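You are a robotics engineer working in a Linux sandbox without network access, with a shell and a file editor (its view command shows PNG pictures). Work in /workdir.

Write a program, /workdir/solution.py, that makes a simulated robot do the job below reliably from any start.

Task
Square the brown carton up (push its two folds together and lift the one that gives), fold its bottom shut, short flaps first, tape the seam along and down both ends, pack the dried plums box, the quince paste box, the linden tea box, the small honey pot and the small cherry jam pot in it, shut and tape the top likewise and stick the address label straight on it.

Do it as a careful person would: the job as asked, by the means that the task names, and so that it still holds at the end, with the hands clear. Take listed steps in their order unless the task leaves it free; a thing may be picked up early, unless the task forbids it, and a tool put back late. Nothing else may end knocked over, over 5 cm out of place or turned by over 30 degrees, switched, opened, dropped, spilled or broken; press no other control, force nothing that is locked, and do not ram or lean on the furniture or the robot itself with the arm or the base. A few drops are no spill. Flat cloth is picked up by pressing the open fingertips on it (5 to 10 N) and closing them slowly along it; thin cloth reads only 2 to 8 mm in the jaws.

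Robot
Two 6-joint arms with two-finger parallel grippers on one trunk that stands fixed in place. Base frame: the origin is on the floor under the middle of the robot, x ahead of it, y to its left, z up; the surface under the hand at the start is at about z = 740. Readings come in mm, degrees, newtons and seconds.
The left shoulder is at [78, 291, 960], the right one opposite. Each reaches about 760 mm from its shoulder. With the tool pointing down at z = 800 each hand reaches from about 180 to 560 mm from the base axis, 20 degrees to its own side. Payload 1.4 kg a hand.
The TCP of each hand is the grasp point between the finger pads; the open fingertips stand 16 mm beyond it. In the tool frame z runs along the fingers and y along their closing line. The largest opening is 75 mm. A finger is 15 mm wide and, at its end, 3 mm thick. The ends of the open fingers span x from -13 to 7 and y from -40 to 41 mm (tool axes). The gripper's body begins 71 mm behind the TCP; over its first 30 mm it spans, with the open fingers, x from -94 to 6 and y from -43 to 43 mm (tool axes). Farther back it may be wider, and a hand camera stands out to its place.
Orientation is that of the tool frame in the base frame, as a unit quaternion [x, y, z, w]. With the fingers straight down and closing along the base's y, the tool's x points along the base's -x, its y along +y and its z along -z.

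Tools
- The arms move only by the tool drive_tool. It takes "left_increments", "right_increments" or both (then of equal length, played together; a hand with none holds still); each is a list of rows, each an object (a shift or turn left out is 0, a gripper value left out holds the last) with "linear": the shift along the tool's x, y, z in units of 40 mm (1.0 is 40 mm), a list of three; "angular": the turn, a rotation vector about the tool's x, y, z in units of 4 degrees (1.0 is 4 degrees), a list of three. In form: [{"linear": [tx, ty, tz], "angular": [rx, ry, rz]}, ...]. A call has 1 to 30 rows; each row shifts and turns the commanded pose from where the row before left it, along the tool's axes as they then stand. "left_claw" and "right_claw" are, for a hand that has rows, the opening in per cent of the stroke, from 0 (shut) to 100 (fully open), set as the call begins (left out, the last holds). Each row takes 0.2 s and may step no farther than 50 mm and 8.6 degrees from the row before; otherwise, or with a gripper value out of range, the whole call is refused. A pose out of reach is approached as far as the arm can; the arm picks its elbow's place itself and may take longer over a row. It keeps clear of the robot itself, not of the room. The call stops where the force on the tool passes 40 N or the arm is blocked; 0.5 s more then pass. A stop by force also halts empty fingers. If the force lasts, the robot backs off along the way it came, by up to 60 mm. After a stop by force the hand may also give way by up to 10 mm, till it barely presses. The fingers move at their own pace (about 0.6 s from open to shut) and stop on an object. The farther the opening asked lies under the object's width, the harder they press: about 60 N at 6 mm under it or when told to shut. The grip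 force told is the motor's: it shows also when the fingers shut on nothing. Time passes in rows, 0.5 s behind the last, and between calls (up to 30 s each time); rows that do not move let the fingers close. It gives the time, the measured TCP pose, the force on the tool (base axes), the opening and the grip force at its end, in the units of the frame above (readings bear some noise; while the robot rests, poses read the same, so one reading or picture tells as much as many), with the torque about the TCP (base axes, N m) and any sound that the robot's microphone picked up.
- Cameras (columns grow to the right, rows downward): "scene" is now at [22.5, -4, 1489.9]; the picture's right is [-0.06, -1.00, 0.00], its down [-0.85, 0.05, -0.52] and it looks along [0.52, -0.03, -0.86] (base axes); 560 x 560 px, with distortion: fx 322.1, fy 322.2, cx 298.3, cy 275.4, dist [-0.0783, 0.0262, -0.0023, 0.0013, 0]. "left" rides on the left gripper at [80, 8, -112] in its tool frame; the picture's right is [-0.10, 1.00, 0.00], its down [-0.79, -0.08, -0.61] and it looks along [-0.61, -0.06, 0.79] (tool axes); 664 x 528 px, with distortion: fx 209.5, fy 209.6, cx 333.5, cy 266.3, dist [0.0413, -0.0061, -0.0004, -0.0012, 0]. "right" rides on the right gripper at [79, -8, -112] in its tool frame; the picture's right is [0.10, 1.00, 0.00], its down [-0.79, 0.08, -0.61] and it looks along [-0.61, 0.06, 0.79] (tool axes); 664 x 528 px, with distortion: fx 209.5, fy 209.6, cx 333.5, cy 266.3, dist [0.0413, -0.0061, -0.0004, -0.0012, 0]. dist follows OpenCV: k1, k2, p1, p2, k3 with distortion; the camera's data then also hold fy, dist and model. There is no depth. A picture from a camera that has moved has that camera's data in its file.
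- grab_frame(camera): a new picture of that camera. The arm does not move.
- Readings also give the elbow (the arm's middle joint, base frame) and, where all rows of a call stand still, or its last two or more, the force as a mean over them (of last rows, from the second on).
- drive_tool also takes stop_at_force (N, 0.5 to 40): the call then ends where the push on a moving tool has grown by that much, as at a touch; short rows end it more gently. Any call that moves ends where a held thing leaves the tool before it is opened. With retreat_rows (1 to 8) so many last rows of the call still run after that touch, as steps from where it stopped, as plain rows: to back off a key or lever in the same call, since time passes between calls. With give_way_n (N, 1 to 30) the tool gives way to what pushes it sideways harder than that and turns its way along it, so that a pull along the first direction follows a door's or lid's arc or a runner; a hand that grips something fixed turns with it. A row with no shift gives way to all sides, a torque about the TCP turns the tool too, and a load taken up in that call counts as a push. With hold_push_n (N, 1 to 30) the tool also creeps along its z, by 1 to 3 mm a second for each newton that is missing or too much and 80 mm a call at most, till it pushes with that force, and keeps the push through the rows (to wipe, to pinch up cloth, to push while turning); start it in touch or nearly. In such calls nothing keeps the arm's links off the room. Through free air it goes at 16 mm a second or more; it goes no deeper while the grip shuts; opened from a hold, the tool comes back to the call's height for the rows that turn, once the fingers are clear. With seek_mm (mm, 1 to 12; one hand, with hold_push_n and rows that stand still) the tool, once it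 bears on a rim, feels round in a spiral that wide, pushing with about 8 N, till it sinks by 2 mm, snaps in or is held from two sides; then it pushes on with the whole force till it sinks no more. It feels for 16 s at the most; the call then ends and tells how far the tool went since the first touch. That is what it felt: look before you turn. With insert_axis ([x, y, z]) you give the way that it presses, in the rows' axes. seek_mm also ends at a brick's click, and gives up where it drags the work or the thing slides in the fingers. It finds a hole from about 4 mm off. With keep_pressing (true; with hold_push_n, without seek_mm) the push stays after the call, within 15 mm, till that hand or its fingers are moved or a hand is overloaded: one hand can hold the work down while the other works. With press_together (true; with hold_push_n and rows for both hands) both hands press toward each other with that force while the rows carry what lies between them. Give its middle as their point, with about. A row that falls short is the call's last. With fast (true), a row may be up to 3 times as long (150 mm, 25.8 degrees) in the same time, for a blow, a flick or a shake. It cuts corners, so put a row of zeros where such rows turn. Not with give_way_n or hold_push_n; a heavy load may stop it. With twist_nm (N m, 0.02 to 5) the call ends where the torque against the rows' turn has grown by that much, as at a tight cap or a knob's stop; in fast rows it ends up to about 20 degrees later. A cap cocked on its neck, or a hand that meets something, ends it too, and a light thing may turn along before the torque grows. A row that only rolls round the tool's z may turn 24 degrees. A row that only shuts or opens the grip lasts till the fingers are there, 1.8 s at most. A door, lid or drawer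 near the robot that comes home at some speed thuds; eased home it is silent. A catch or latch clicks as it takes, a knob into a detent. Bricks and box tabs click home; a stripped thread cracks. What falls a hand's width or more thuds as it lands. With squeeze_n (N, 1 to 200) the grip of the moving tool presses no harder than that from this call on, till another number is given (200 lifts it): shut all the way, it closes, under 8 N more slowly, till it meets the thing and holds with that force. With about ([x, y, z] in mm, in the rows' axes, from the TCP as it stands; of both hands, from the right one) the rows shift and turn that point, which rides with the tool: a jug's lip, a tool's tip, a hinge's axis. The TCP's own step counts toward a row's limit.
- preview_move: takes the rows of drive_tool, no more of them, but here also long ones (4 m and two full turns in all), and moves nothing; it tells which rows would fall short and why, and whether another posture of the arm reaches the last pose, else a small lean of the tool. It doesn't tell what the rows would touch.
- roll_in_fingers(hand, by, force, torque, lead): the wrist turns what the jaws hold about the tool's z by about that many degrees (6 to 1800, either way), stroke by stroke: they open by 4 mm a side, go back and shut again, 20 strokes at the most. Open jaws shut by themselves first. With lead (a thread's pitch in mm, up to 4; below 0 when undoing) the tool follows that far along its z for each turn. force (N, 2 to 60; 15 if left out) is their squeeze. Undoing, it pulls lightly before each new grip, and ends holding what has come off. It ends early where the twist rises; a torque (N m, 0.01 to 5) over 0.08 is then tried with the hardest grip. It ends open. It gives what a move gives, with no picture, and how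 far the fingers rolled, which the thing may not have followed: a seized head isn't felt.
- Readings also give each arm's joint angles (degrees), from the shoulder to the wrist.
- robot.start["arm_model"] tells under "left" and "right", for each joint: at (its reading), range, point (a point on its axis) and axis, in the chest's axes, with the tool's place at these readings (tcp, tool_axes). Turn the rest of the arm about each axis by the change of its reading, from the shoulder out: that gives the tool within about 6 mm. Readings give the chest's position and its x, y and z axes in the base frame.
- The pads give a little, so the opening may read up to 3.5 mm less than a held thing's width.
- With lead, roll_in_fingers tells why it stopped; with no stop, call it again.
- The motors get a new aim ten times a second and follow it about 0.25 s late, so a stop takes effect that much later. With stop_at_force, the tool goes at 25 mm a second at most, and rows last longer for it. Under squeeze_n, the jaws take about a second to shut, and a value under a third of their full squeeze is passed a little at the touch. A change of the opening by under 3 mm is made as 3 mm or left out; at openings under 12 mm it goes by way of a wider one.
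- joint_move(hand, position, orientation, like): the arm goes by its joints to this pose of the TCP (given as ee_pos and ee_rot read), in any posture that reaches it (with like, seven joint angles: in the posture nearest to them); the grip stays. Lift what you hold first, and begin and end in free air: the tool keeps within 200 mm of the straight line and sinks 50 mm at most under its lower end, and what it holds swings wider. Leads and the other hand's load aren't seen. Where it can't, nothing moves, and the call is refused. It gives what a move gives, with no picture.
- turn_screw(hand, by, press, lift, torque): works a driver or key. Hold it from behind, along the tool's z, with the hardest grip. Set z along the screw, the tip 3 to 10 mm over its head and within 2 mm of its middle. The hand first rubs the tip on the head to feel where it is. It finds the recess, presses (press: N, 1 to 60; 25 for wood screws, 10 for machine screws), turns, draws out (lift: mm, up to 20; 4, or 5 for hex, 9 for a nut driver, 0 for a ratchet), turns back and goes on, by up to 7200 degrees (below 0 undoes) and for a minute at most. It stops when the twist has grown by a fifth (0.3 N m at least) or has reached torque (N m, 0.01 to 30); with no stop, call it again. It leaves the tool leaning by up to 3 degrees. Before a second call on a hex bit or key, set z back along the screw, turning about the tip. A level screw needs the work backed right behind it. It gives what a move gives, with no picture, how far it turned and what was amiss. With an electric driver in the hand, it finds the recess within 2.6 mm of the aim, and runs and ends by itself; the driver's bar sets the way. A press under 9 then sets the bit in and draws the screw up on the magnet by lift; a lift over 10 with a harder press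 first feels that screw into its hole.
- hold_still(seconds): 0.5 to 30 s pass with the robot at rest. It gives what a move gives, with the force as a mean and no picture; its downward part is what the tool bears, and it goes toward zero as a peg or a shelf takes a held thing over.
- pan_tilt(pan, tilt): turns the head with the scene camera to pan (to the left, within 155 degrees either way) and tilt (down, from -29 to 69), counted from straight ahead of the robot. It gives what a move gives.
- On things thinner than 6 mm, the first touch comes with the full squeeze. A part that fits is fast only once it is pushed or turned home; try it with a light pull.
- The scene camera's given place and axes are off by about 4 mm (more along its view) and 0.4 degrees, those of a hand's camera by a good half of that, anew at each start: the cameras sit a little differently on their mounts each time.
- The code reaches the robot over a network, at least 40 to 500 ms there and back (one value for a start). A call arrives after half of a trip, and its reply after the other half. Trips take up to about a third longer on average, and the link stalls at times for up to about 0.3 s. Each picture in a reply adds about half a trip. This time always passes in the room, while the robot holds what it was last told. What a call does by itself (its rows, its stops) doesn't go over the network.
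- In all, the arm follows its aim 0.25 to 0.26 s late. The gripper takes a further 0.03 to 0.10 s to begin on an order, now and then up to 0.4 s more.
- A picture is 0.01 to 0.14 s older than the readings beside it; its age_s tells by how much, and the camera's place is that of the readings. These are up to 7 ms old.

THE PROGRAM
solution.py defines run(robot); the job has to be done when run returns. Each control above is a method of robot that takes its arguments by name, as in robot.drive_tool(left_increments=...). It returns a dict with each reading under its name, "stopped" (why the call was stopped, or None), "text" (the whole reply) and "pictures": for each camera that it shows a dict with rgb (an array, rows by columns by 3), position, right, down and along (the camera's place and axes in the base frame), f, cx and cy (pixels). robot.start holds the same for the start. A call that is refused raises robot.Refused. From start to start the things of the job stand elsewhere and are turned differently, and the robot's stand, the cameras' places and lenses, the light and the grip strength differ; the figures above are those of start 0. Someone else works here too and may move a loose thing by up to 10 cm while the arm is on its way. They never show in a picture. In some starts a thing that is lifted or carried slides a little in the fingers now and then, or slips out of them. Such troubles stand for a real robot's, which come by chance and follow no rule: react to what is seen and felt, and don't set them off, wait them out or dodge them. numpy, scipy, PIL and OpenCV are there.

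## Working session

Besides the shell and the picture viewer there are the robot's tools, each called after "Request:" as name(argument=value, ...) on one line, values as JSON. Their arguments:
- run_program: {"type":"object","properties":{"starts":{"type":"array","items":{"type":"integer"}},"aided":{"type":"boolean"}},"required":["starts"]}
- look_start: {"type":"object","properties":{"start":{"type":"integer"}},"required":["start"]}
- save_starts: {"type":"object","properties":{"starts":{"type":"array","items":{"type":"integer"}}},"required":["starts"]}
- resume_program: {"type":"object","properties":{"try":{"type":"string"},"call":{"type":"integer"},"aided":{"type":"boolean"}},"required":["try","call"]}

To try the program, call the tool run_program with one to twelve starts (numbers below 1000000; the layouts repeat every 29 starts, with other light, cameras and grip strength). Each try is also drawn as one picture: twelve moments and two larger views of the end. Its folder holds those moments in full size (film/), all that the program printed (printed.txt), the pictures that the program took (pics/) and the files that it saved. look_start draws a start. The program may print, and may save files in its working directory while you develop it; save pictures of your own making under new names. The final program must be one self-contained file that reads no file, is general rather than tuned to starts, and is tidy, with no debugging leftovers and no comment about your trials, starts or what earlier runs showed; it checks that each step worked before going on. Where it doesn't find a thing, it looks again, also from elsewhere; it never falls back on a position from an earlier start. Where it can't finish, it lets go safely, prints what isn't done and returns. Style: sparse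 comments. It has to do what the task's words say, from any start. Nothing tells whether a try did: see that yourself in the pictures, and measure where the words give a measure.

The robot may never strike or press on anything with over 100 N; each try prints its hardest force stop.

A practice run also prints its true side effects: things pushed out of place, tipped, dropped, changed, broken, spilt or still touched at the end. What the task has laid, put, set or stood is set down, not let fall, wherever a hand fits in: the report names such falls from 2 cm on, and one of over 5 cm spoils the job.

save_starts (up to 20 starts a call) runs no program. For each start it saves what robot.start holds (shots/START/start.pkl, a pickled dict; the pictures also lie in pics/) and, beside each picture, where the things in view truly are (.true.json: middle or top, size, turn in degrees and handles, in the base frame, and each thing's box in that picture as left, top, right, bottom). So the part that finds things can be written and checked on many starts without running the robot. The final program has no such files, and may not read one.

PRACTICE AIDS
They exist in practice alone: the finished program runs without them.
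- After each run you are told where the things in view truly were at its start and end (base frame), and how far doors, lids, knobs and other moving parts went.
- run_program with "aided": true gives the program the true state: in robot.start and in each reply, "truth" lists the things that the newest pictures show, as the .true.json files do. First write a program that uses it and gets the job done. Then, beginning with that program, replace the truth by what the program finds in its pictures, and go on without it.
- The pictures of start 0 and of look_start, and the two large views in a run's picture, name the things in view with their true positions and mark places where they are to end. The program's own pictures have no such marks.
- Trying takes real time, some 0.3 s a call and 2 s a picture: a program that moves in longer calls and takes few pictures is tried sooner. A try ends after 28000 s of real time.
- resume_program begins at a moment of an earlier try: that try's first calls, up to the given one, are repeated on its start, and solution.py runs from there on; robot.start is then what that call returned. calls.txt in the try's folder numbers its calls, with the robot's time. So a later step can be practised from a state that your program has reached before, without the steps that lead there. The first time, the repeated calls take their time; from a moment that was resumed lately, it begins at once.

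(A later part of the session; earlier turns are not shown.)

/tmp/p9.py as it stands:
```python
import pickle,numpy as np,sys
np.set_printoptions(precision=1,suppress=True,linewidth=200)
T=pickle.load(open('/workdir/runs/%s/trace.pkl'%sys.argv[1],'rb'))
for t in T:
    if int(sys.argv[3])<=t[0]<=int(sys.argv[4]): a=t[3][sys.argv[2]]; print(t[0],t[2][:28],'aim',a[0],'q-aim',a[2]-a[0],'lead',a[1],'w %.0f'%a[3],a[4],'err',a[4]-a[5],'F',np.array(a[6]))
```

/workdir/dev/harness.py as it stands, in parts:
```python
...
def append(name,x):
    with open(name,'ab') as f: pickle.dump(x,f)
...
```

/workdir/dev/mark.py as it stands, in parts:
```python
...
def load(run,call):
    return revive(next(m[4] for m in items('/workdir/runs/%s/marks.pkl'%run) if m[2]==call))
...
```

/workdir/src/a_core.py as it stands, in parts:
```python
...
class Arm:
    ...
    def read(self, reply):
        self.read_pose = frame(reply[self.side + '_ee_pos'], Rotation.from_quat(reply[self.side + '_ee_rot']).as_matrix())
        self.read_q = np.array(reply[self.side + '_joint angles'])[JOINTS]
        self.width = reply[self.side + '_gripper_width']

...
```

```bash
cd /workdir; python3 /tmp/p9.py 105_start45 left 416 455 | cut -c1-250; python3 /tmp/p9.py 105_start45 right 416 455 | cut -c1-250; ls runs/105_start45/pics | grep png | tr '\n' ' ' | tail -c 700
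```

```text
417 reach:67<pinch:229<bend_out: aim [-60. -10.  85.  78.  90.   0.] q-aim [-0.3 -0.  -0.3 -0.   0.  -0.3] lead [0. 0. 0. 0. 0. 0.] w 46 [ 194.1  536.2 1106.8] err [-1.3  1.   1.1] F [1.9 2.2 3.1]
419 reach:68<pinch:229<bend_out: aim [ 30.1  27.5  66.1  43.6  75.2 -21.7] q-aim [ 0.2  0.3 -0.7  0.3 -0.4  0.1] lead [0. 0. 0. 0. 0. 0.] w 46 [ 502.1   17.6 1039. ] err [-0.6 -3.   1.4] F [-4.8  1.6 -2.4]
420 reach:68<pinch:229<bend_out: aim [ 30.1  27.5  66.1  43.6  75.2 -21.7] q-aim [ 0.1  0.3 -0.8  0.3 -0.1 -0.2] lead [0. 0. 0. 0. 0. 0.] w 46 [ 503.3   18.9 1040. ] err [ 0.7 -1.7  2.4] F [ 0.6 -0.8 -0.2]
421 reach:68<pinch:229<bend_out: aim [ 30.1  27.5  66.1  43.6  75.2 -21.7] q-aim [ 0.1  0.3 -0.8  0.3  0.2 -0.1] lead [0. 0. 0. 0. 0. 0.] w 46 [ 503.5   19.6 1039.8] err [ 0.9 -1.   2.2] F [ 5.4 -3.5  3.5]
422 reach:68<pinch:229<bend_out: aim [ 30.1  26.4  75.8  34.9  75.2 -21.7] q-aim [ 0.1  0.7 -0.   0.3  0.1 -0.1] lead [0. 0. 0. 0. 0. 0.] w 46 [502.2  21.3 994.8] err [-0.5  0.7 -6.8] F [ 7.1 -3.3  1.5]
423 reach:68<pinch:229<bend_out: aim [ 30.1  26.4  75.8  34.9  75.2 -21.7] q-aim [ 0.1  0.3 -0.   0.3 -0.1 -0.1] lead [0. 0. 0. 0. 0. 0.] w 46 [501.8  20.6 999. ] err [-0.8  0.  -2.6] F [ 6.9 -4.3  1.9]
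424 reach:68<pinch:229<bend_out: aim [ 30.1  26.4  75.8  34.9  75.2 -21.7] q-aim [ 0.1 -0.3  0.4 -0.5 -0.3 -0. ] lead [0. 0. 0. 0. 0. 0.] w 46 [ 502.5   19.9 1003.2] err [-0.2 -0.7  1.6] F [ 6.6 -4.5  2.6]
425 reach:74<pinch:229<bend_out: aim [ 31.7  34.7  71.2  30.9  76.3 -20.5] q-aim [-0.2 -1.5  1.1 -0.5  0.2 -0. ] lead [0. 0. 0. 0. 0. 0.] w 46 [524.4  -3.5 974.5] err [-0.6  3.5  8.2] F [-7.2  5.  -2.3]
426 reach:75<pinch:229<bend_out: aim [ 31.7  34.7  71.2  30.9  76.3 -20.5] q-aim [ 0.1 -0.2 -0.1 -0.6 -0.   0.2] lead [0. 0. 0. 0. 0. 0.] w 46 [525.8  -9.2 970.2] err [ 0.8 -2.2  3.8] F [-7.7  5.1 -1.5]
427 reach:75<pinch:229<bend_out: aim [ 31.7  34.7  71.2  30.9  76.3 -20.5] q-aim [ 0.1 -0.2 -0.3 -0.5 -0.   0.1] lead [0. 0. 0. 0. 0. 0.] w 46 [526.5  -9.6 971.4] err [ 1.5 -2.6  5.1] F [-7.3  4.8 -2.3]
428 reach:75<pinch:229<bend_out: aim [ 31.7  34.7  71.2  30.9  76.3 -20.5] q-aim [ 0.1  0.2 -0.3 -0.  -0.   0.1] lead [0. 0. 0. 0. 0. 0.] w 46 [525.   -8.9 966.5] err [-0.  -1.9  0.2] F [-2.2  1.2  0.8]
429 reach:75<pinch:229<bend_out: aim [ 31.7  34.7  71.2  30.9  76.3 -20.5] q-aim [ 0.2  0.1 -0.3  0.3 -0.   0.1] lead [0. 0. 0. 0. 0. 0.] w 46 [524.4  -8.3 966.7] err [-0.6 -1.3  0.4] F [ 1.  -0.8 -0.3]
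430 pinch:230<bend_out:177<fold_ aim [ 31.7  34.7  71.2  30.9  76.3 -20.5] q-aim [ 0.1  0.1 -0.3  0.3 -0.2  0.1] lead [0. 0. 0. 0. 0. 0.] w 3 [523.9  -8.7 966.7] err [-1.2 -1.7  0.3] F [ 1.6  0.1 -0.5]
431 pinch:230<bend_out:177<fold_ aim [ 31.7  34.7  71.2  30.9  76.3 -20.5] q-aim [ 0.2  0.1 -0.3  0.4 -0.2  0.1] lead [0. 0. 0. 0. 0. 0.] w 3 [523.6  -8.7 966.7] err [-1.5 -1.7  0.3] F [ 1.5 -0.1 -0.3]
432 swing:163<bend_out:178<fold_ aim [ 21.8  53.   41.7  52.2  50.6 -11.6] q-aim [-0.6  1.1 -1.2 -0.7  3.1 -1. ] lead [ 0.   3.1  1.9  3.9  3.4 -0.5] w 3 [559.1  15.8 954.9] err [13.8  9.  -7.2] F [-5.2  3.1  5. ]
433 unwind:167<bend_out:180<fold aim [ 27.   41.3  59.9  39.9  64.6 -16.3] q-aim [ 0.3  0.5 -0.1  0.2 -1.2  0.3] lead [0. 0. 0. 0. 0. 0.] w 3 [529.5  -5.  962.3] err [-4.7 -4.3 -3.7] F [ 7.9 -3.9  2.3]
434 release:81<unwind:168<bend_o aim [ 27.   41.3  59.9  39.9  64.6 -16.3] q-aim [ 0.3  0.5 -0.1  0.2  0.   0.1] lead [0. 0. 0. 0. 0. 0.] w 46 [531.8  -2.7 961.1] err [-2.4 -2.  -5. ] F [ 7.2 -4.   1.2]
435 release:83<unwind:168<bend_o aim [ 24.3  34.3  63.2  44.6  63.  -18.6] q-aim [ 0.2  0.5  0.2 -0.4  0.2  0. ] lead [0. 0. 0. 0. 0. 0.] w 46 [518.1  29.3 995.5] err [-0.3 -1.8 -5.5] F [ 6.9 -4.1  1.5]
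436 park:117<locate:248<see_box: aim [ 24.3  35.6  55.7  50.9  63.  -18.6] q-aim [ 0.2 -0.5 -0.4 -0.4  0.2  0. ] lead [0. 0. 0. 0. 0. 0.] w 46 [ 519.    29.  1032.1] err [ 0.6 -1.9  7. ] F [-2.7  0.3 -0.3]
438 park:117<locate:248<see_box: aim [-60. -10.  85.  78.  90.   0.] q-aim [ 0.4 -0.7  0.1 -0.   0.3  0.4] lead [0. 0. 0. 0. 0. 0.] w 46 [ 195.3  532.3 1108.1] err [-0.1 -2.9  2.4] F [0.8 2.7 2.8]
440 fold_short:212<attempt:247 aim [-60. -10.  85.  78.  90.   0.] q-aim [ 0.4 -0.7  0.3  0.2  0.5  0.7] lead [0. 0. 0. 0. 0. 0.] w 0 [ 194.6  531.4 1106.9] err [-0.8 -3.8  1.2] F [0.8 1.7 2.3]
442 fold_short:213<attempt:247 aim [ 32.1   9.9  96.7  52.8  60.  -67.3] q-aim [ 0.  -0.3 -0.4  1.   0.1  0.1] lead [0. 0. 0. 0. 0. 0.] w 0 [363.7  61.4 982.5] err [-1.7  1.3  2.9] F [ 0.5 -0.1  1.2]
443 fold_short:213<attempt:247 aim [ 32.1   9.9  96.7  52.8  60.  -67.3] q-aim [ 0.   0.2 -0.2 -0.   0.1  0. ] lead [0. 0. 0. 0. 0. 0.] w 0 [366.2  59.6 979.3] err [ 0.8 -0.5 -0.2] F [-0.7 -0.4  1.9]
444 fold_short:212<attempt:247 aim [ 32.1   9.9  96.7  52.8  60.  -67.3] q-aim [ 0.   0.2 -0.2 -0.   0.1  0. ] lead [0. 0. 0. 0. 0. 0.] w 0 [366.2  59.7 979.1] err [ 0.8 -0.4 -0.4] F [-0.1  0.9  2.6]
446 fold_short:213<attempt:247 aim [ 32.1   9.9  96.7  52.8  60.  -67.3] q-aim [ 0.   0.2 -0.1 -0.   0.1  0. ] lead [0. 0. 0. 0. 0. 0.] w 0 [366.1  59.7 978.7] err [ 0.7 -0.4 -0.9] F [0.  0.6 1.8]
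447 fold_short:213<attempt:247 aim [ 32.1   9.9  96.7  52.8  60.  -67.3] q-aim [ 0.   0.2 -0.1 -0.   0.1 -0.1] lead [0. 0. 0. 0. 0. 0.] w 0 [366.1  59.7 978.6] err [ 0.7 -0.4 -1. ] F [-0.5 -0.8  2.3]
448 fold_short:213<attempt:247 aim [ 32.1   9.9  96.7  52.8  60.  -67.3] q-aim [ 0.   0.2 -0.1 -0.1  0.  -0.1] lead [0. 0. 0. 0. 0. 0.] w 0 [366.2  59.7 978.5] err [ 0.8 -0.4 -1. ] F [-0.4 -0.1  2. ]
449 fold_short:213<attempt:247 aim [ 32.1   9.9  96.7  52.8  60.  -67.3] q-aim [ 0.   0.2 -0.1 -0.2  0.  -0.2] lead [0. 0. 0. 0. 0. 0.] w 0 [366.6  59.3 978.6] err [ 1.2 -0.8 -0.9] F [ 0.8 -0.2  2.8]
450 fold_short:214<attempt:247 aim [ 33.2  16.1  89.   53.6  60.4 -66. ] q-aim [-0.3  0.1  0.8 -0.5 -0.  -0. ] lead [0. 0. 0. 0. 0. 0.] w 0 [386.4  40.8 975.1] err [ 0.4  2.6 -4.5] F [-5.7  4.8 -2.6]
451 fold_short:217<attempt:247 aim [ 35.2  24.3  83.5  49.8  61.1 -78.9] q-aim [-0.3  0.3  1.4 -0.2  0.6 -0. ] lead [ 0.   0.5  0.2 -0.6  0.3 -0.1] w 0 [417.6  10.  947.6] err [ -1.5   6.8 -10.4] F [-6.1  4.3 -1.3]
452 fold_short:217<attempt:247 aim [ 34.8  29.   92.2  36.8  60.9 -64.4] q-aim [-0.3 -0.5  1.6  0.8 -1.3 -0.5] lead [-0.1  1.3  1.5  6.   1.2  0.9] w 0 [407.7  10.4 883.5] err [-9.6  5.5 -5. ] F [ 2.5 -2.2  4. ]
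453 fold_short:220<attempt:247 aim [ 35.   22.5  84.   51.3  61.  -79.1] q-aim [-0.1  0.5  0.5 -1.   0.   0. ] lead [0. 0. 0. 0. 0. 0.] w 0 [416.1   8.5 961.9] err [ 2.2 -0.3 -5. ] F [ 5.  -2.8  1.2]
417 reach:67<pinch:229<bend_out: aim [-60. -10.  85.  78.  90.   0.] q-aim [ 0.  -0.7  1.2 -0.3  0.3  0.3] lead [0. 0. 0. 0. 0. 0.] w 60 [ 191.3 -524.9 1103.3] err [-2.3  2.5 -2.5] F [ 0.3 -2.1  1.3]
419 reach:68<pinch:229<bend_out: aim [-60. -10.  85.  78.  90.   0.] q-aim [ 0.  -0.8  1.2 -0.3  0.3  0.3] lead [0. 0. 0. 0. 0. 0.] w 60 [ 191.2 -524.9 1103.2] err [-2.5  2.5 -2.6] F [ 1.3 -0.9  1.2]
420 reach:68<pinch:229<bend_out: aim [-60. -10.  85.  78.  90.   0.] q-aim [ 0.  -0.8  1.2 -0.3  0.3  0.3] lead [0. 0. 0. 0. 0. 0.] w 60 [ 191.2 -524.9 1103.2] err [-2.5  2.5 -2.6] F [ 1.7 -1.7  1.3]
421 reach:68<pinch:229<bend_out: aim [-60. -10.  85.  78.  90.   0.] q-aim [ 0.  -0.8  1.2 -0.3  0.3  0.3] lead [0. 0. 0. 0. 0. 0.] w 60 [ 191.2 -524.9 1103.2] err [-2.5  2.5 -2.6] F [ 1.8 -0.9  2.2]
422 reach:68<pinch:229<bend_out: aim [-60. -10.  85.  78.  90.   0.] q-aim [ 0.  -0.8  1.2 -0.3  0.3  0.3] lead [0. 0. 0. 0. 0. 0.] w 60 [ 191.2 -524.9 1103.2] err [-2.5  2.5 -2.6] F [ 0.4 -0.6  2.2]
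423 reach:68<pinch:229<bend_out: aim [-60. -10.  85.  78.  90.   0.] q-aim [ 0.  -0.8  1.2 -0.3  0.3  0.3] lead [0. 0. 0. 0. 0. 0.] w 60 [ 191.2 -524.9 1103.2] err [-2.5  2.5 -2.6] F [ 1.1 -1.5  2.7]
424 reach:68<pinch:229<bend_out: aim [-60. -10.  85.  78.  90.   0.] q-aim [ 0.  -0.8  1.2 -0.3  0.3  0.3] lead [0. 0. 0. 0. 0. 0.] w 60 [ 191.1 -524.9 1103.2] err [-2.6  2.5 -2.6] F [ 0.9 -0.6  2.4]
425 reach:74<pinch:229<bend_out: aim [-60. -10.  85.  78.  90.   0.] q-aim [ 0.  -0.8  1.3 -0.3  0.3  0.3] lead [0. 0. 0. 0. 0. 0.] w 60 [ 191.1 -524.9 1103.2] err [-2.5  2.5 -2.6] F [ 0.7 -2.2  2.4]
426 reach:75<pinch:229<bend_out: aim [-60. -10.  85.  78.  90.   0.] q-aim [ 0.  -0.8  1.3 -0.3  0.3  0.3] lead [0. 0. 0. 0. 0. 0.] w 60 [ 191.1 -524.9 1103.2] err [-2.5  2.5 -2.6] F [ 0.7 -0.4  0.8]
427 reach:75<pinch:229<bend_out: aim [-60. -10.  85.  78.  90.   0.] q-aim [ 0.  -0.8  1.3 -0.3  0.3  0.3] lead [0. 0. 0. 0. 0. 0.] w 60 [ 191.1 -524.9 1103.1] err [-2.5  2.5 -2.7] F [ 0.5 -0.8  1.8]
428 reach:75<pinch:229<bend_out: aim [-60. -10.  85.  78.  90.   0.] q-aim [ 0.  -0.8  1.3 -0.4  0.3  0.3] lead [0. 0. 0. 0. 0. 0.] w 60 [ 191.1 -524.9 1103.1] err [-2.6  2.5 -2.7] F [ 0.6 -0.4  1.1]
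429 reach:75<pinch:229<bend_out: aim [-60. -10.  85.  78.  90.   0.] q-aim [-0.1 -0.8  1.3 -0.4  0.3  0.3] lead [0. 0. 0. 0. 0. 0.] w 60 [ 191.1 -524.9 1103.1] err [-2.6  2.5 -2.7] F [ 1.3 -1.4  1.3]
430 pinch:230<bend_out:177<fold_ aim [-60. -10.  85.  78.  90.   0.] q-aim [-0.1 -0.8  1.3 -0.4  0.3  0.4] lead [0. 0. 0. 0. 0. 0.] w 60 [ 191.1 -524.9 1103.1] err [-2.6  2.5 -2.7] F [ 1.2 -1.5  0.7]
431 pinch:230<bend_out:177<fold_ aim [-60. -10.  85.  78.  90.   0.] q-aim [-0.1 -0.8  1.3 -0.4  0.3  0.4] lead [0. 0. 0. 0. 0. 0.] w 60 [ 191.  -524.9 1103.1] err [-2.7  2.5 -2.7] F [ 0.4 -0.1  1.8]
432 swing:163<bend_out:178<fold_ aim [-60. -10.  85.  78.  90.   0.] q-aim [-0.1 -0.8  1.3 -0.4  0.3  0.4] lead [0. 0. 0. 0. 0. 0.] w 60 [ 191.  -524.9 1103.1] err [-2.7  2.5 -2.7] F [ 0.4 -1.3  1.1]
433 unwind:167<bend_out:180<fold aim [-60. -10.  85.  78.  90.   0.] q-aim [-0.1 -0.8  1.3 -0.4  0.3  0.4] lead [0. 0. 0. 0. 0. 0.] w 60 [ 191.  -524.9 1103.1] err [-2.7  2.5 -2.7] F [ 1.3 -1.   1.6]
434 release:81<unwind:168<bend_o aim [-60. -10.  85.  78.  90.   0.] q-aim [-0.1 -0.8  1.3 -0.4  0.3  0.4] lead [0. 0. 0. 0. 0. 0.] w 60 [ 191.  -524.9 1103.1] err [-2.7  2.5 -2.7] F [0.3 0.1 0.5]
435 release:83<unwind:168<bend_o aim [-60. -10.  85.  78.  90.   0.] q-aim [-0.1 -0.8  1.3 -0.4  0.3  0.4] lead [0. 0. 0. 0. 0. 0.] w 60 [ 191.  -524.9 1103.1] err [-2.7  2.5 -2.7] F [ 1.1 -0.5  1.4]
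436 park:117<locate:248<see_box: aim [-60. -10.  85.  78.  90.   0.] q-aim [-0.1 -0.9  1.3 -0.4  0.3  0.4] lead [0. 0. 0. 0. 0. 0.] w 60 [ 190.9 -524.9 1103.1] err [-2.8  2.5 -2.7] F [ 1.2 -1.2  1.5]
438 park:117<locate:248<see_box: aim [-60. -10.  85.  78.  90.   0.] q-aim [-0.1 -0.9  1.3 -0.4  0.4  0.4] lead [0. 0. 0. 0. 0. 0.] w 60 [ 190.9 -524.9 1103.1] err [-2.8  2.6 -2.7] F [ 1.6 -0.7  1.8]
440 fold_short:212<attempt:247 aim [-60. -10.  85.  78.  90.   0.] q-aim [-0.1 -0.9  1.4 -0.4  0.4  0.4] lead [0. 0. 0. 0. 0. 0.] w 60 [ 190.9 -524.9 1103.1] err [-2.7  2.6 -2.7] F [ 0.1 -1.3  0.9]
442 fold_short:213<attempt:247 aim [-60. -10.  85.  78.  90.   0.] q-aim [-0.1 -0.9  1.4 -0.4  0.4  0.4] lead [0. 0. 0. 0. 0. 0.] w 60 [ 190.9 -525.  1103. ] err [-2.7  2.5 -2.8] F [ 0.4 -1.   1.8]
443 fold_short:213<attempt:247 aim [-60. -10.  85.  78.  90.   0.] q-aim [-0.1 -0.9  1.4 -0.4  0.4  0.4] lead [0. 0. 0. 0. 0. 0.] w 60 [ 190.9 -525.  1103. ] err [-2.7  2.5 -2.8] F [ 0.  -0.3  1.2]
444 fold_short:212<attempt:247 aim [-60. -10.  85.  78.  90.   0.] q-aim [-0.1 -0.9  1.4 -0.5  0.3  0.4] lead [0. 0. 0. 0. 0. 0.] w 0 [ 190.9 -525.1 1103. ] err [-2.8  2.3 -2.8] F [ 1.5 -1.9  2.4]
446 fold_short:213<attempt:247 aim [-3.6 50.6 55.3 54.6 32.1 37.5] q-aim [ 0.5 -1.1  2.2 -1.1  0.5  0.1] lead [0. 0. 0. 0. 0. 0.] w 0 [ 556.4 -169.8  974.1] err [-4.2  4.  -1.6] F [-6.9  2.2 -0.7]
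447 fold_short:213<attempt:247 aim [-3.6 50.6 55.3 54.6 32.1 37.5] q-aim [ 0.1 -0.2  0.5 -1.   0.1  0.4] lead [0. 0. 0. 0. 0. 0.] w 0 [ 561.9 -172.7  975.7] err [1.3 1.2 0.1] F [-8.2  2.2 -0.6]
448 fold_short:213<attempt:247 aim [-3.6 50.6 55.3 54.6 32.1 37.5] q-aim [ 0.1  0.3 -0.5  0.1 -0.2  0.1] lead [0. 0. 0. 0. 0. 0.] w 0 [ 561.6 -172.7  976.1] err [1.  1.2 0.4] F [-9.8  4.1 -0.9]
449 fold_short:213<attempt:247 aim [-3.6 50.6 55.3 54.6 32.1 37.5] q-aim [ 0.1  0.3 -0.6  1.  -0.1 -0.5] lead [0. 0. 0. 0. 0. 0.] w 0 [ 559.4 -173.1  975.8] err [-1.2  0.8  0.2] F [-0.1  1.8 -0.2]
450 fold_short:214<attempt:247 aim [-1.1 43.1 68.8 45.  33.  41.7] q-aim [-0.1  2.2 -1.6  0.6 -0.4  0.2] lead [0. 0. 0. 0. 0. 0.] w 0 [ 543.7 -152.8  966.2] err [ 3.6 -0.8 -9.5] F [ 9.2 -2.6  0.2]
451 fold_short:217<attempt:247 aim [ 4.  54.  51.7 67.8 30.2 12.4] q-aim [ 0.   2.9 -1.   0.1  0.3  0.6] lead [ 0.4  0.5  0.4  0.4  1.  -0.3] w 0 [ 512.9 -117.9  935.7] err [  2.3  -0.  -18.2] F [11.3 -2.6 -0.3]
452 fold_short:217<attempt:247 aim [ 11.8  55.1  49.2  67.6  54.8 -15.5] q-aim [-1.   2.7 -2.3 -0.8  4.2 -0.5] lead [-1.1  1.1  0.3 -2.5  4.3 -1.2] w 0 [ 526.5 -132.7  870. ] err [ 14.2 -17.  -18.8] F [-10.9  -1.2  -0.3]
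453 fold_short:220<attempt:247 aim [ 2.9 56.1 47.2 72.1 30.1 20.7] q-aim [ 0.2  1.3 -2.4  0.9 -0.3  0.4] lead [0. 0. 0. 0. 0. 0.] w 0 [ 518.8 -121.   964.1] err [3.  2.4 1.2] F [-8.   0.  -0.8]
ight.png 257_left.png 258_right.png 259_scene.png 267_scene.png 269_scene.png 276_left.png 300_scene.png 302_scene.png 304_scene.png 306_scene.png 308_scene.png 310_scene.png 320_right.png 346_scene.png 348_scene.png 370_scene.png 409_scene.png 411_scene.png 432_scene.png 434_scene.png 458_scene.png 482_scene.png 498_left.png 499_right.png 500_scene.png 515_scene.png 517_scene.png 518_left.png 519_right.png 520_scene.png 523_scene.png 524_left.png 525_right.png 526_scene.png 529_scene.png 530_left.png 531_right.png 532_scene.png 535_scene.png 536_left.png 537_right.png 538_scene.png 541_scene.png 542_left.png 543_right.png 544_scene.png 547_scene.png 548_left.png 549_right.png 550_scene.png 
```

```bash
cd /workdir; cat > /tmp/mont.py <<'E'
import sys,cv2,numpy as np
run=sys.argv[1]; names=sys.argv[3:]; box=[int(v) for v in sys.argv[2].split(',')]
ims=[]
for n in names:
    im=cv2.imread('/workdir/runs/%s/pics/%s.png'%(run,n if '_' in n else n+'_scene'))
    if '_' not in n: im=im[box[1]:box[3],box[0]:box[2]]
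    im=cv2.resize(im,(420,int(420*(box[3]-box[1])/(box[2]-box[0]))),interpolation=cv2.INTER_CUBIC); cv2.putText(im,n,(4,16),0,.55,(0,255,255),2); ims.append(im)
while len(ims)%3: ims.append(ims[0]*0)
cv2.imwrite('/workdir/dev/m.png',np.vstack([np.hstack(ims[i:i+3]) for i in range(0,len(ims),3)]))
E
python3 /tmp/mont.py 105_start45 190,120,450,360 411 434 458 482 500 515; cat src/d_view.py | sed -n 95,224p
```

```text
    for pose, half in blocks:
        axes = np.linalg.inv(pose[:3, :3]).T
        start, rays = (eye - pose[:3, 3]) @ axes, (targets - eye) @ axes + 1e-9
        ends = np.array([-half - start, half - start])[:, None] / rays
        enter, leave = ends.min(0).max(1), ends.max(0).min(1)
        hit |= (enter < leave) & (enter < depth) & (leave > 0)
    return hit


def outline(blocks, eye, step):
    """Points on the blocks' visible contours: place, direction, outward normal, block, and whether only background lies beyond."""
    rows = []
    for index, (pose, half) in enumerate(blocks):
        seen = np.linalg.solve(pose[:3, :3], eye - pose[:3, 3])
        for k, a, b in itertools.product(np.flatnonzero(half > 4), (-1, 1), (-1, 1)):
            i, j = (k + 1) % 3, (k + 2) % 3
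            if (a * seen[i] > half[i]) != (b * seen[j] > half[j]):
                count = max(1, int(2 * half[k] / step))
                corner = a * half[i] * pose[:3, i] + b * half[j] * pose[:3, j]
                normal = unit(np.cross(pose[:3, k], pose[:3, 3] + corner - eye))
                normal *= np.sign(normal @ (a * pose[:3, i] + b * pose[:3, j]))
                places = pose[:3, 3] + corner + np.outer((np.arange(count) + .5) / count * 2 - 1, half[k] * pose[:3, k])
                rows.append(np.c_[places, np.tile([*pose[:3, k], *normal, index], (count, 1))])
    rows = np.vstack(rows)
    rows = rows[~struck(blocks, eye, rows[:, :3] + rows[:, 6:9] * .4, 1.008)]
    places, normals = rows[:, :3], rows[:, 6:9]
    free = ~np.any([struck(blocks, eye, places + normals * out, np.inf) for out in (.4, 4, 8)], 0)
    return places, rows[:, 3:6], normals, rows[:, 9].astype(int), free


def stretched(blocks):
    return np.array([pose * np.r_[half, 1] for pose, half in blocks])


def find_edges(view, blocks, tint, reach, step=8, inner=False):
    """Looks across the contours for the picture's edges. Returns block, place in it, pixel and normal of each, and the share found."""
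    places, along, out, owner, free = outline(blocks, view.pose[:3, 3], step)
    pixels = view.project(places)
    normals = (view.project(places + along) - pixels) @ [[0, 1], [-1, 0]]
    normals /= np.linalg.norm(normals, axis=1, keepdims=True) + 1e-9
    normals *= np.sign(((view.project(places + out) - pixels) * normals).sum(1, keepdims=True))
    shifts = np.arange(-reach - 2.5, reach + 2.6, .5)
    spots = pixels[:, None] + shifts[:, None] * normals[:, None]
    member, rgb = view.read(view.tint(tint), spots, 0), view.read(view.rgb, spots, 0)
    clear = ndimage.minimum_filter1d(view.read(view.clear, spots, 0), 11)[:, 5:-5] > .9
    change = rgb[:, 6:-4] - rgb[:, 4:-6]
    inside, beyond = np.maximum(member[:, :-10], member[:, 2:-8]), member[:, 10:]
    contrast = np.linalg.norm(change, axis=-1)
    rim = (inside > .5) & (beyond < .5)
    hue = np.linalg.norm(change - change.mean(-1, keepdims=True), axis=-1)
    facing = np.array([abs(pose[:3, half.argmin()] @ unit(pose[:3, 3] - view.pose[:3, 3])) > .3 for pose, half in blocks])
    strength = np.where(free[:, None], rim * (hue + contrast * .1) * 4, inner * facing[owner, None] * (inside > .5) * contrast) * clear
    best = (strength * (1 - .3 * (shifts[5:-5] / reach) ** 2)).argmax(1)
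    top = strength[np.arange(len(best)), best]
    weights = np.clip(strength - top[:, None] * .6, 0, None) * (np.abs(np.arange(strength.shape[1]) - best[:, None]) <= 3)
    pixels = pixels + normals * (weights @ shifts[5:-5] / (weights.sum(1) + 1e-9))[:, None]
    visible = clear[:, int(2 * reach)] & ((places - view.pose[:3, 3]) @ view.pose[:3, 2] > 20)
    found = (top > 8) & visible
    local = np.einsum('nij,nj->ni', np.linalg.inv(stretched(blocks))[owner, :3], np.c_[places, np.ones(len(places))])
    return owner[found], local[found], pixels[found], normals[found], (found & free).sum() / ((visible & free).sum() + 3)


def fit(views, model, guess, spread, tint, reaches=(10, 6, 4, 3, 2), cameras=None, worth=40, near=1.5, **options):
    """Adjusts the values from which model makes blocks (and cameras the views' poses). Also gives the share of the outline that matches."""
    guess = np.array(guess, float)
    values, spread = guess.copy(), np.broadcast_to(spread, guess.shape)

    def errors(values):
        poses = stretched(model(values))
        parts = []
        for view, camera, (owner, local, pixels, normals, _) in zip(views, cameras(values) if cameras else [None] * len(views), edges):
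            places = np.einsum('nij,nj->ni', poses[owner, :3, :3], local) + poses[owner, :3, 3]
            parts.append(((view.project(places, camera) - pixels) * normals).sum(1))
        return np.concatenate(parts)

    for reach in reaches:
        edges = [find_edges(view, model(values), tint, reach, **options) for view in views]
        counts = [len(found[0]) for found in edges]
        trust = np.repeat(np.minimum(1, worth / (np.array(counts) + 1)), counts) / max(.7, reach / 4) ** 2
        error = errors(values)
        slopes = np.transpose([errors(values + step) - error for step in np.diag(spread / 100)]) * 100
        change, pull = np.zeros(len(values)), (values - guess) / spread
        for scale in (.6, .35, .25):
            weighted = slopes.T * trust / (1 + ((error + slopes @ change) / max(.7, reach * scale)) ** 2) ** 2
            change = -np.linalg.solve(weighted @ slopes + np.eye(len(values)), weighted @ error + pull)
        values = values + change * spread
        for view, camera in zip(views, cameras(values) if cameras else ()):
            view.pose = camera
    close = np.mean(np.abs(errors(values)) < near) if sum(counts) else 0
    return values, close * np.mean([found[-1] for found in edges])


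def misses(view, blocks, tint):
    """How many points of the contours have no edge in the picture, and how much of the colour near by is unexplained."""
    places, _, out, _, free = outline(blocks, view.pose[:3, 3], 6)
    pixels = view.project(places)
    normals = view.project(places + out) - pixels
    spots = pixels[:, None] + np.arange(-3, 4)[:, None] * (normals / (np.linalg.norm(normals, axis=1, keepdims=True) + 1e-9))[:, None]
    member, light = view.read(view.tint(tint), spots, 0), view.read(view.colour, spots, 0)[..., 2]
    step = np.abs(light[:, 3:-1] - light[:, 1:-3]).max(1)
    edge = member[:, :2].max(1) * np.where(free, 1 - member[:, -1], np.minimum(step / .25, 1))
    cover = view.cover(blocks)
    strays = view.tint(tint) * (cv2.dilate(cover, np.ones((61, 61))) - cover) + view.tint('table') * cover
    return (1 - edge) @ (view.read(view.clear, spots, 0).min(1) > .9) + (strays * view.clear).sum() / 30


def search(view, blocks, tint, middle, spread, step, yaws, beyond=None):
    """The best (match, x, y, yaw) on a grid for blocks on the table: the colour just inside their outline and not just outside."""
    offsets = np.arange(-spread, spread + 1, step)
    shifts, best = grid(offsets, offsets, 0).reshape(-1, 1, 3), (-1, 0, 0, 0)
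    member, other = view.tint(tint), view.tint(beyond) if beyond else 1 - view.tint(tint)
    for yaw in yaws:
        places, _, out, _, free = outline(moved(stand(*middle, yaw), blocks), view.pose[:3, 3], max(6, step))
        inner, outer = (view.project(places[free] + out[free] * side * max(4, step * .8) + shifts) for side in (-1, 1))
        clear = view.read(view.clear, inner, 0) * view.read(view.clear, outer, 0)
        match = (view.read(member, inner, 0) * view.read(other, outer, 0) * clear).sum(1) / (.8 * clear.sum(1) + .2 * free.sum() + 1)
        best = max(best, (match.max(), *(middle + shifts[match.argmax(), 0, :2]), yaw))
    return best


def patches(view, tint, least, height, region=None):
    """Middles of the colour's patches of at least so many square mm, on the plane at that height; the largest first."""
    mask = ((view.tint(tint) * view.clear > .5) * (1 if region is None else region)).astype(np.uint8)
    found = []
    for contour in cv2.findContours(cv2.morphologyEx(mask, cv2.MORPH_CLOSE, np.ones((3, 3))), cv2.RETR_EXTERNAL, cv2.CHAIN_APPROX_NONE)[0]:
        hull = cv2.convexHull(view.ground(contour, height)[:, :2].astype(np.float32))
        moments = cv2.moments(hull)
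        if moments['m00'] > least:
            found.append((moments['m00'], np.array([moments['m10'], moments['m01']]) / moments['m00'], hull[:, 0]))
    return sorted(found, key=lambda patch: -patch[0])
```

View /workdir/dev/m.png

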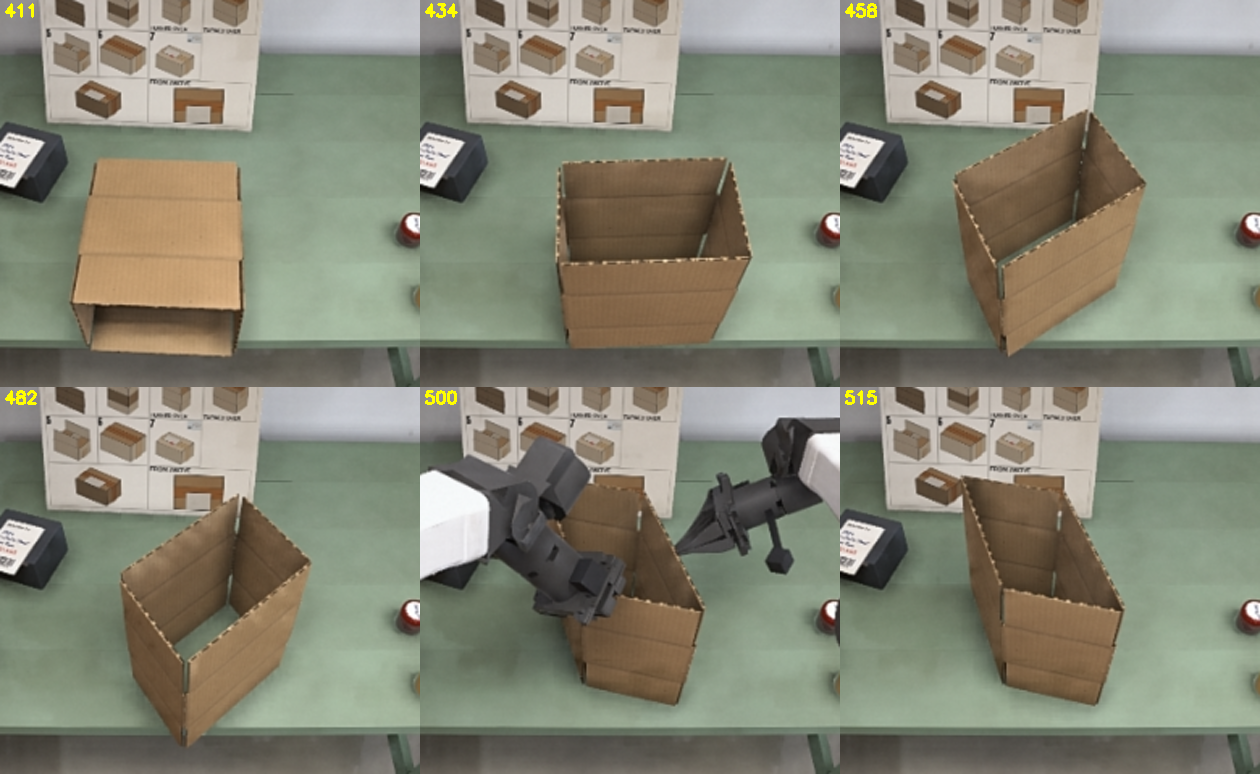

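```bash
cd /workdir; for d in runs/105_*; do echo "== $d $(grep -E 'label truth' $d/log.txt | tail -1 | cut -c14-140)"; grep -E "cover (0.[5-9]|1.0)" $d/log.txt | cut -c1-70 | tr '\n' ' '; echo; done; awk '$1>=545 && $1<=800' runs/105_start52/log.txt | cut -c1-170 | grep -vE "truth snap|confirm|grip|see tape|gun in hand"
```

```text
== runs/105_start31  label truth in box (array([-16.1, -25.8,  52.8]), np.float64(-3.6484984697472953), 0) planned [  0. -33.]
  709  1129   cover 1.00 offset [ 2.8  0.7 -1.2]  1217  1979   cover 1.00 offset [ 1.   0.3 -0. ] 
== runs/105_start38  label truth in box (array([ -5.3, -29.9,  52.8]), np.float64(-1.0300436767579413), 0) planned [  0. -33.]
  544   953   cover 1.00 offset [ 2.1  0.8 -0.9]  1024  1836   cover 1.00 offset [ 1.3  0.8 -0.6] 
== runs/105_start45 

== runs/105_start48  label truth in box (array([-16.1, -30.1,  52.8]), np.float64(-1.0914535109018857), 0) planned [  0. -33.]
  561   998   cover 1.00 offset [ 1.8  0.8 -0.3]  1064  1910   cover 1.00 offset [ 0.7  0.1 -1. ] 
== runs/105_start50  label truth in box (array([ -7.5, -30.3,  52.8]), np.float64(0.037956729751044804), 0) planned [  0. -33.]
  618  1032   cover 1.00 offset [ 1.9  0.4 -1.2]  1129  1928   cover 1.00 offset [ 1.1  0.6 -0.1] 
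== runs/105_start52  label truth in box (array([ -2.5, -30.2,  52.8]), np.float64(-0.5123184847120683), 0) planned [  0. -33.]
  899  1460   cover 1.00 offset [ 1.1  0.5 -0.7]  1387  2335   cover 1.00 offset [ 0.7  0.6 -0.2] 
== runs/105_start61  label truth in box (array([ -2.5, -30.7,  52.8]), np.float64(-1.1044345825573316), 0) planned [  0. -33.]
  600  1014   cover 1.00 offset [ 1.6  0.1 -1.3]  1119  1915   cover 1.00 offset [ 1.1  0.7 -0. ] 
== runs/105_start62  label truth in box (array([-10.6,  29. ,  52.8]), np.float64(-1.6011796439783268), 0) planned [ 0. 33.]
  580   985   cover 1.00 offset [ 1.2  0.1 -1.2]  1052  1813   cover 1.00 offset [ 0.8  0.6 -0.1] 
== runs/105_start64  label truth in box (array([ -1.7, -31.4,  52.8]), np.float64(0.5582908865451088), 0) planned [  0. -33.]
  677  1208   cover 1.00 offset [ 2.2  0.5 -1.3]  1192  2153   cover 1.00 offset [ 1.   0.6 -0.3] 
== runs/105_start66 
  536  1024   cover 1.00 offset [ 1.3  0.2 -1.1] 
== runs/105_start71  label truth in box (array([ -2.2, -31.1,  52.8]), np.float64(-0.015134540716701395), 0) planned [  0. -33.]
  673  1228   cover 1.00 offset [2.2 0.7 0. ]  1186  2215   cover 1.00 offset [ 1.2  0.1 -1. ] 
== runs/105_start72  label truth in box (array([  0.6, -32. ,  52.8]), np.float64(0.689370851596891), 0) planned [  0. -33.]
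  587  1006   cover 1.00 offset [ 2.2  0.2 -1.3]  1101  1924   cover 1.00 offset [ 1.1  0.2 -0.9] 
  552   925   box [ 486.2 -135.5  135.2] [86, 86, 26, 37] expected [ 490. -135.  132.] [86, 86, 26, 37]
  552   925    truth  [486.0, -133.0] 135 
  552   925   ready room 13
  561   948 MARK 18 tape the bottom
  565   958   box [ 486.1 -135.7  135.3] [86, 86, 48, 48] expected [ 486.2 -135.5  135.2] [86, 86, 48, 48]
  565   958    truth  
  565   958   ready room 13
  589   997       l lay_tape:149<tape_up:202<attempt:247 [423. -78. 917.] err [-14.   9. -13.   3.   3.  -0.] lag 128
  589   997 TROUBLE Trouble('the flaps do not go down') lay_tape:151<tape_up:202<attempt:247
  598  1009   put tape gun [ 266.8 -625.1    9.9]
  613  1030 MARK 18 tape the bottom
  614  1030   box [ 489.7 -139.7  137.5] [86, 86, 48, 48] expected [ 486.1 -135.7  135.3] [86, 86, 48, 48]
  614  1030    truth  [490.0, -139.0] 137 
  614  1030   ready room 13
  639  1070       l lay_tape:149<tape_up:202<attempt:247 [424. -82. 918.] err [-14.  11. -12.   3.   4.  -0.] lag 128
  639  1070 TROUBLE Trouble('the flaps do not go down') lay_tape:151<tape_up:202<attempt:247
  648  1083   put tape gun [ 268.  -624.3    9.1]
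  660  1100 MARK 18 tape the bottom
  661  1100   box [ 492.1 -145.3  137.1] [86, 86, 48, 48] expected [ 489.7 -139.7  137.5] [86, 86, 48, 48]
  661  1100    truth  [492.0, -144.0] 137 
  661  1100   ready room 13
  684  1138       l lay_tape:149<tape_up:202<attempt:247 [424. -82. 918.] err [-18.  16. -12.   3.   4.  -0.] lag 130
  684  1138 TROUBLE Trouble('the flaps do not go down') lay_tape:151<tape_up:202<attempt:247
  693  1150   put tape gun [ 272.  -624.4    8.5]
  706  1170 MARK 18 tape the bottom
  707  1170   box [ 496.9 -153.5  136.7] [86, 86, 52, 48] expected [ 492.1 -145.3  137.1] [86, 86, 48, 48]
  707  1170    truth  [497.0, -152.0] 136 
  707  1170   ready room 13
  724  1194   resume stopped in row 5 (right hand): the held thing left take_up:111<tape_up:200<attempt:247
  724  1194 TROUBLE Trouble('stopped in row 5 (right hand): the held thing left the tool; the commanded pose is now the measured one') resume:72<drive:63<push:94<slide:97
  734  1206 MARK 18 tape the bottom
  735  1206   box [ 496.9 -153.5  136.9] [86, 86, 52, 48] expected [ 496.9 -153.5  136.7] [86, 86, 52, 48]
  735  1206    truth  
  735  1206   ready room 14
  761  1247       l lay_tape:149<tape_up:202<attempt:247 [432. -93. 918.] err [-15.  14. -12.   3.   4.   0.] lag 129
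  761  1247 TROUBLE Trouble('the flaps do not go down') lay_tape:151<tape_up:202<attempt:247
  770  1260   put tape gun [ 267.2 -632.2    3.6]
  784  1280 MARK 18 tape the bottom
  785  1280   box [ 499.5 -157.2  137.2] [86, 86, 52, 48] expected [ 496.9 -153.5  136.9] [86, 86, 52, 48]
  785  1280    truth  [499.0, -156.0] 137 
  785  1280   ready room 13
```

```bash
cd /workdir; python3 /tmp/p9.py 105_start45 left 405 413 | cut -c1-220; python3 - <<'E'
import glob,re,numpy as np
np.set_printoptions(precision=0,suppress=True)
for f in sorted(glob.glob('/workdir/runs/09[78]*/log.txt')+glob.glob('/workdir/runs/105*/log.txt')):
    L=open(f).read().split('\n'); step=''; out=[]
    for i,l in enumerate(L):
        if 'MARK' in l: step=l.split('MARK')[1]
        if 'short flaps of the bottom' in step:
            if ' carry ' in l: v=[float(x) for x in re.findall(r'-?\d+\.?\d*',l.split('carry')[1])]; out.append('carry%+.0f'%(v[5]-v[2]))
            if 'bend out' in l: out.append('bend')
            if '  box [' in l:
                v=[float(x) for x in re.findall(r'-?\d+\.?\d*',l.split('box')[1])]; t=[float(x) for x in re.findall(r'-?\d+\.?\d*',L[i+1].split('truth')[1])]
                if len(t)>=3 and 'tube' not in L[i+1]: a=np.radians(v[2]); d=np.subtract(t[:2],v[:2]); out.append('%.0f/%s'%(d@[np.cos(a),np.sin(a)],','.join('%.0f'%x for x in v[5:7])))
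    print(f.split('/')[3],*out)
E
```

```text
405 reach:75<pinch:229<carry:251 aim [ 34.3  49.1  45.   52.6  57.6 -45.4] q-aim [-0.1  0.  -1.2  0.3 -0.2  0.1] lead [0. 0. 0. 0. 0. 0.] w 46 [500.8 -68.3 972.9] err [ 1.4 -1.2  6.5] F [-5.9  2.7 -2.2]
406 pinch:230<carry:251<ready:27 aim [ 34.3  49.1  45.   52.6  57.6 -45.4] q-aim [ 0.   0.  -1.2  0.5 -0.4  0.1] lead [0. 0. 0. 0. 0. 0.] w 3 [499.6 -68.6 972.9] err [ 0.2 -1.4  6.6] F [-7.2  3.6 -0.4]
407 pinch:230<carry:251<ready:27 aim [ 34.3  49.1  45.   52.6  57.6 -45.4] q-aim [ 0.   0.  -1.2  0.5 -0.4  0.1] lead [0. 0. 0. 0. 0. 0.] w 3 [499.5 -68.6 972.8] err [ 0.1 -1.4  6.5] F [-6.7  3.1  0.9]
408 carry:252<ready:274<bend_out aim [ 31.4  37.   67.7  32.1  76.6 -20.2] q-aim [ 0.5 -0.  -1.1  0.1 -0.5  0.7] lead [0. 0. 0. 0. 0. 0.] w 3 [532.9 -16.2 973.7] err [-1.3 -7.6  7.4] F [ 6.2 -4.4  2.6]
409 carry:254<ready:274<bend_out aim [ 31.4  37.   67.7  32.1  76.6 -20.2] q-aim [ 0.4 -0.5 -0.2 -0.6 -0.4  0.6] lead [0. 0. 0. 0. 0. 0.] w 3 [533.4 -14.2 974.2] err [-0.9 -5.5  7.8] F [ 6.7 -5.5  5.3]
410 carry:254<ready:274<bend_out aim [ 31.4  37.   67.7  32.1  76.6 -20.2] q-aim [ 0.3 -0.4 -0.1 -0.7 -0.4  0.6] lead [0. 0. 0. 0. 0. 0.] w 3 [533.8 -13.3 972.9] err [-0.5 -4.6  6.6] F [ 2.5 -3.8  5.8]
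411 release:81<carry:255<ready:2 aim [ 31.4  37.   67.7  32.1  76.6 -20.2] q-aim [-0.3 -0.3  0.6  0.2  1.1 -0.2] lead [0. 0. 0. 0. 0. 0.] w 46 [535.2  -1.9 964.6] err [ 0.9  6.8 -1.7] F [-1.9 -0.2  0.9]
412 release:83<carry:255<ready:2 aim [ 29.9  28.5  72.8  35.8  75.5 -21.3] q-aim [-0.5  0.3  0.8 -0.1  0.5 -0.3] lead [0. 0. 0. 0. 0. 0.] w 46 [513.5  24.9 993.6] err [ 1.9  6.4 -8. ] F [ 5.5 -4.3  1.1]
413 park:117<locate:248<see_box: aim [ 29.9  29.8  62.6  44.7  75.5 -21.4] q-aim [-0.6 -0.1  0.2  0.5  0.4 -0.4] lead [0. 0. 0. 0. 0. 0.] w 46 [ 513.4   25.6 1035.4] err [ 1.8  7.3 -2.2] F [-5.3  1.6 -2.9]
097_start10 -2/0,0 bend 3/0,1 2/0,1
097_start11
097_start14 5/0,0 bend 8/0,5 bend 7/-7,5 bend 8/-7,5 bend 8/-7,5 bend 9/-3,5 bend 11/-7,5 bend 11/-2,5 bend 13/-7,5 bend
097_start15 -1/0,0 -1/0,0
097_start16 3/0,0 bend 3/-6,6 bend 3/-6,6 bend 4/-6,6 bend 6/-6,6 bend
097_start17 -3/0,0 bend 8/0,0 bend 8/-2,0 bend 9/-2,0 bend 9/-2,0 bend 9/-2,0 bend 8/-3,4 bend 9/-3,4 bend
097_start18 -5/0,0 bend -3/0,0 bend -1/-2,0 bend -1/-2,0 bend -1/-7,0 bend 0/-7,0 bend -0/0,0 bend 3/-7,0 bend
097_start4
097_start6 -1/0,0 bend -2/0,0 bend -1/-7,0 bend -1/-7,0 bend carry-17 1/-7,0
097_start7 2/0,0 bend 3/0,0 2/0,0
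097_start8 2/0,0 bend 5/0,5 bend 5/-2,5 bend 6/-2,5 bend carry+7 3/-2,5 bend carry+12 4/-2,5 bend carry+14 5/-2,5 7/-2,5 bend 7/-7,5 bend carry+9
097_start9 1/0,0 1/0,4
098_start11 1/0,0 2/0,0
098_start12 -3/0,0 -1/0,4
098_start13 -1/0,0 -1/0,0
098_start19 0/0,0 1/0,0
098_start20 4/0,0 4/0,0
098_start21
098_start22 2/0,0 1/0,0
098_start35
098_start37 0/0,0 2/0,0
098_start4
098_start43
098_start9 1/0,0 1/0,0
105_start31 2/0,0 2/0,5
105_start38 3/0,0 3/0,0
105_start45 1/-6,5 bend carry+33 14/3,5 14/3,1
105_start48 0/0,0 -0/0,0
105_start50 2/0,0 1/0,0
105_start52 6/0,0 3/-5,0
105_start61 1/0,0 1/0,0
105_start62 4/0,0 3/0,0
105_start64 4/0,0 4/0,0
105_start66 2/0,0 2/-6,0
105_start71 5/0,4 bend carry+7 5/0,4 5/0,0 3/0,0
105_start72 6/0,0 5/-4,0
```

```bash
cd /workdir; cat > /tmp/t11.py <<'E'
import pickle,numpy as np,sys,glob,re
np.set_printoptions(precision=0,suppress=True,linewidth=200)
for d in sorted(glob.glob('/workdir/runs/098*')+glob.glob('/workdir/runs/105*')):
    try: T=pickle.load(open(d+'/trace.pkl','rb'))
    except: continue
    rows=[t for t in T if t[2].startswith('both') and 'turn_over' in t[2]]
    if not rows: continue
    out=[]
    for t in rows[:6]:
        l,r=t[3]['left'],t[3]['right']; u=l[5]-r[5]; u/=np.linalg.norm(u)
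        out.append('%4.0f z%3.0f/%3.0f'%((l[4]-l[5]-r[4]+r[5])@u,(l[4]-l[5])[2],(r[4]-r[5])[2]))
    L=open(d+'/log.txt').read().split('\n'); i=[k for k,x in enumerate(L) if 'MARK' in x and 'turn the' in x][-1]
    b=[x for x in L[i:] if ' box [' in x][0]; v=[float(x) for x in re.findall(r'-?\d+\.?\d*',b.split('box')[1])]
    print(d[-11:],' |'.join(out),np.subtract(v[:3],v[7:10]),np.array(v[7:10]),np.array(v[3:7]))
E
python3 /tmp/t11.py
```

```text
098_start11    6 z -2/  1 |   3 z -2/  1 |   3 z -2/  0 |   8 z  8/ -8 |   6 z -3/ -2 |   6 z  9/ 10 [-2. -0. -2.] [345. -15.  68.] [0. 9. 0. 0.]
098_start12    7 z  1/  1 |   3 z  1/  2 |   3 z -1/ -6 |   8 z  9/ -6 |   5 z -3/ -1 |   5 z  4/  8 [ 1. -1. -2.] [420.  45.  68.] [0. 0. 0. 0.]
098_start13    8 z -2/  1 |   2 z -1/  2 |   0 z-10/  2 |   5 z 10/-13 |   3 z -2/ -4 |   3 z  6/  1 [ 1. -1. -3.] [420. -30.  62.] [0. 0. 0. 0.]
098_start19    5 z  1/ -1 |   1 z  1/ -0 |   0 z -2/ -4 |   6 z  8/ -7 |   3 z -4/  0 |   3 z  2/  7 [-1. -3. -1.] [405.   0.  68.] [0. 0. 0. 0.]
098_start20    8 z -1/  1 |   3 z -2/  1 |   1 z-10/  2 |   8 z  5/-11 |   4 z -4/  1 |   4 z  0/  5 [-2. -1. -3.] [420. -30.  62.] [0. 0. 0. 0.]
098_start22    8 z  3/ -1 |   4 z  4/ -1 |   4 z  1/ -4 |  11 z 10/ -9 |   8 z -0/ -4 |   6 z  6/  3 [-0. -2. -1.] [390. -30.  62.] [0. 0. 0. 0.]
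/098_start9    7 z -1/  1 |   4 z -1/  1 |   4 z -4/ -5 |  11 z  6/-13 |   7 z -3/-15 |   7 z  9/  5 [ 4. -0. -1.] [405. -15.  62.] [0. 0. 0. 0.]
105_start31    6 z  1/  1 |   3 z  1/  1 |   2 z -3/ -4 |   9 z  7/ -7 |   6 z -7/  1 |   5 z  3/  6 [ 1. -1. -2.] [420. -30.  62.] [0. 0. 0. 0.]
105_start38    8 z -1/ -2 |   5 z -1/ -2 |   5 z -2/ -6 |  12 z  8/ -7 |   8 z -8/  2 |   8 z  5/  7 [ 1. -3. -2.] [405. -15.  62.] [0. 0. 0. 0.]
105_start48    5 z -1/ -0 |   0 z -0/  1 |  -1 z -4/ -3 |   5 z  5/-12 |   1 z -2/ -4 |   2 z  7/  8 [-2. -0. -2.] [435. -15.  62.] [0. 0. 0. 0.]
105_start50    8 z -1/ -2 |   3 z -0/ -2 |   2 z -4/ -4 |  10 z  7/ -8 |   5 z -6/  4 |   6 z  5/  7 [ 4. -6. -2.] [420. -30.  62.] [0. 0. 0. 0.]
105_start52    3 z -1/  3 |  -1 z -1/  3 |  -2 z -4/  0 |   4 z  6/-17 |   2 z  0/ -3 |   2 z  3/  3 [-0.  2. -2.] [375.  30.  62.] [0. 0. 0. 0.]
105_start61    6 z  1/ -1 |   2 z  1/ -1 |   2 z -1/ -4 |   7 z 11/-22 |   4 z -2/ -3 |   5 z  5/  5 [ 3.  0. -3.] [360. -30.  62.] [0. 0. 0. 0.]
105_start62    9 z -2/ -3 |   6 z -1/ -3 |   4 z -9/ -1 |   9 z  5/ -7 |   7 z -4/ -2 |   7 z  3/  4 [-0.  0. -3.] [375. -75.  56.] [0. 0. 0. 0.]
105_start64    8 z  1/ -2 |   1 z -0/ -1 |   0 z-12/ -0 |   7 z  5/-14 |   3 z -2/ -2 |   3 z  3/  0 [-2. -0. -4.] [450. -75.  56.] [0. 0. 0. 0.]
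105_start66    9 z -1/  0 |   3 z -2/  0 |   1 z-20/ -1 |   6 z 11/-23 |   9 z -2/ -6 | -43 z  2/ 10 [ -26. -119.   28.] [480. -60.  56.] [ 11. -23.   4.   0.]
105_start71    6 z  0/ -1 |   3 z  0/ -1 |   2 z -1/ -3 |   8 z  9/ -8 |   5 z -6/ -1 |   5 z  6/ 10 [ 1. -2. -1.] [360. -15.  68.] [0. 4. 0. 0.]
105_start72    7 z  0/  2 |   3 z -0/  2 |   2 z -9/ -2 |   9 z  4/-19 |   6 z -2/ -2 |   5 z  9/  5 [ 3.  0. -2.] [450. -15.  56.] [0. 0. 0. 0.]
```

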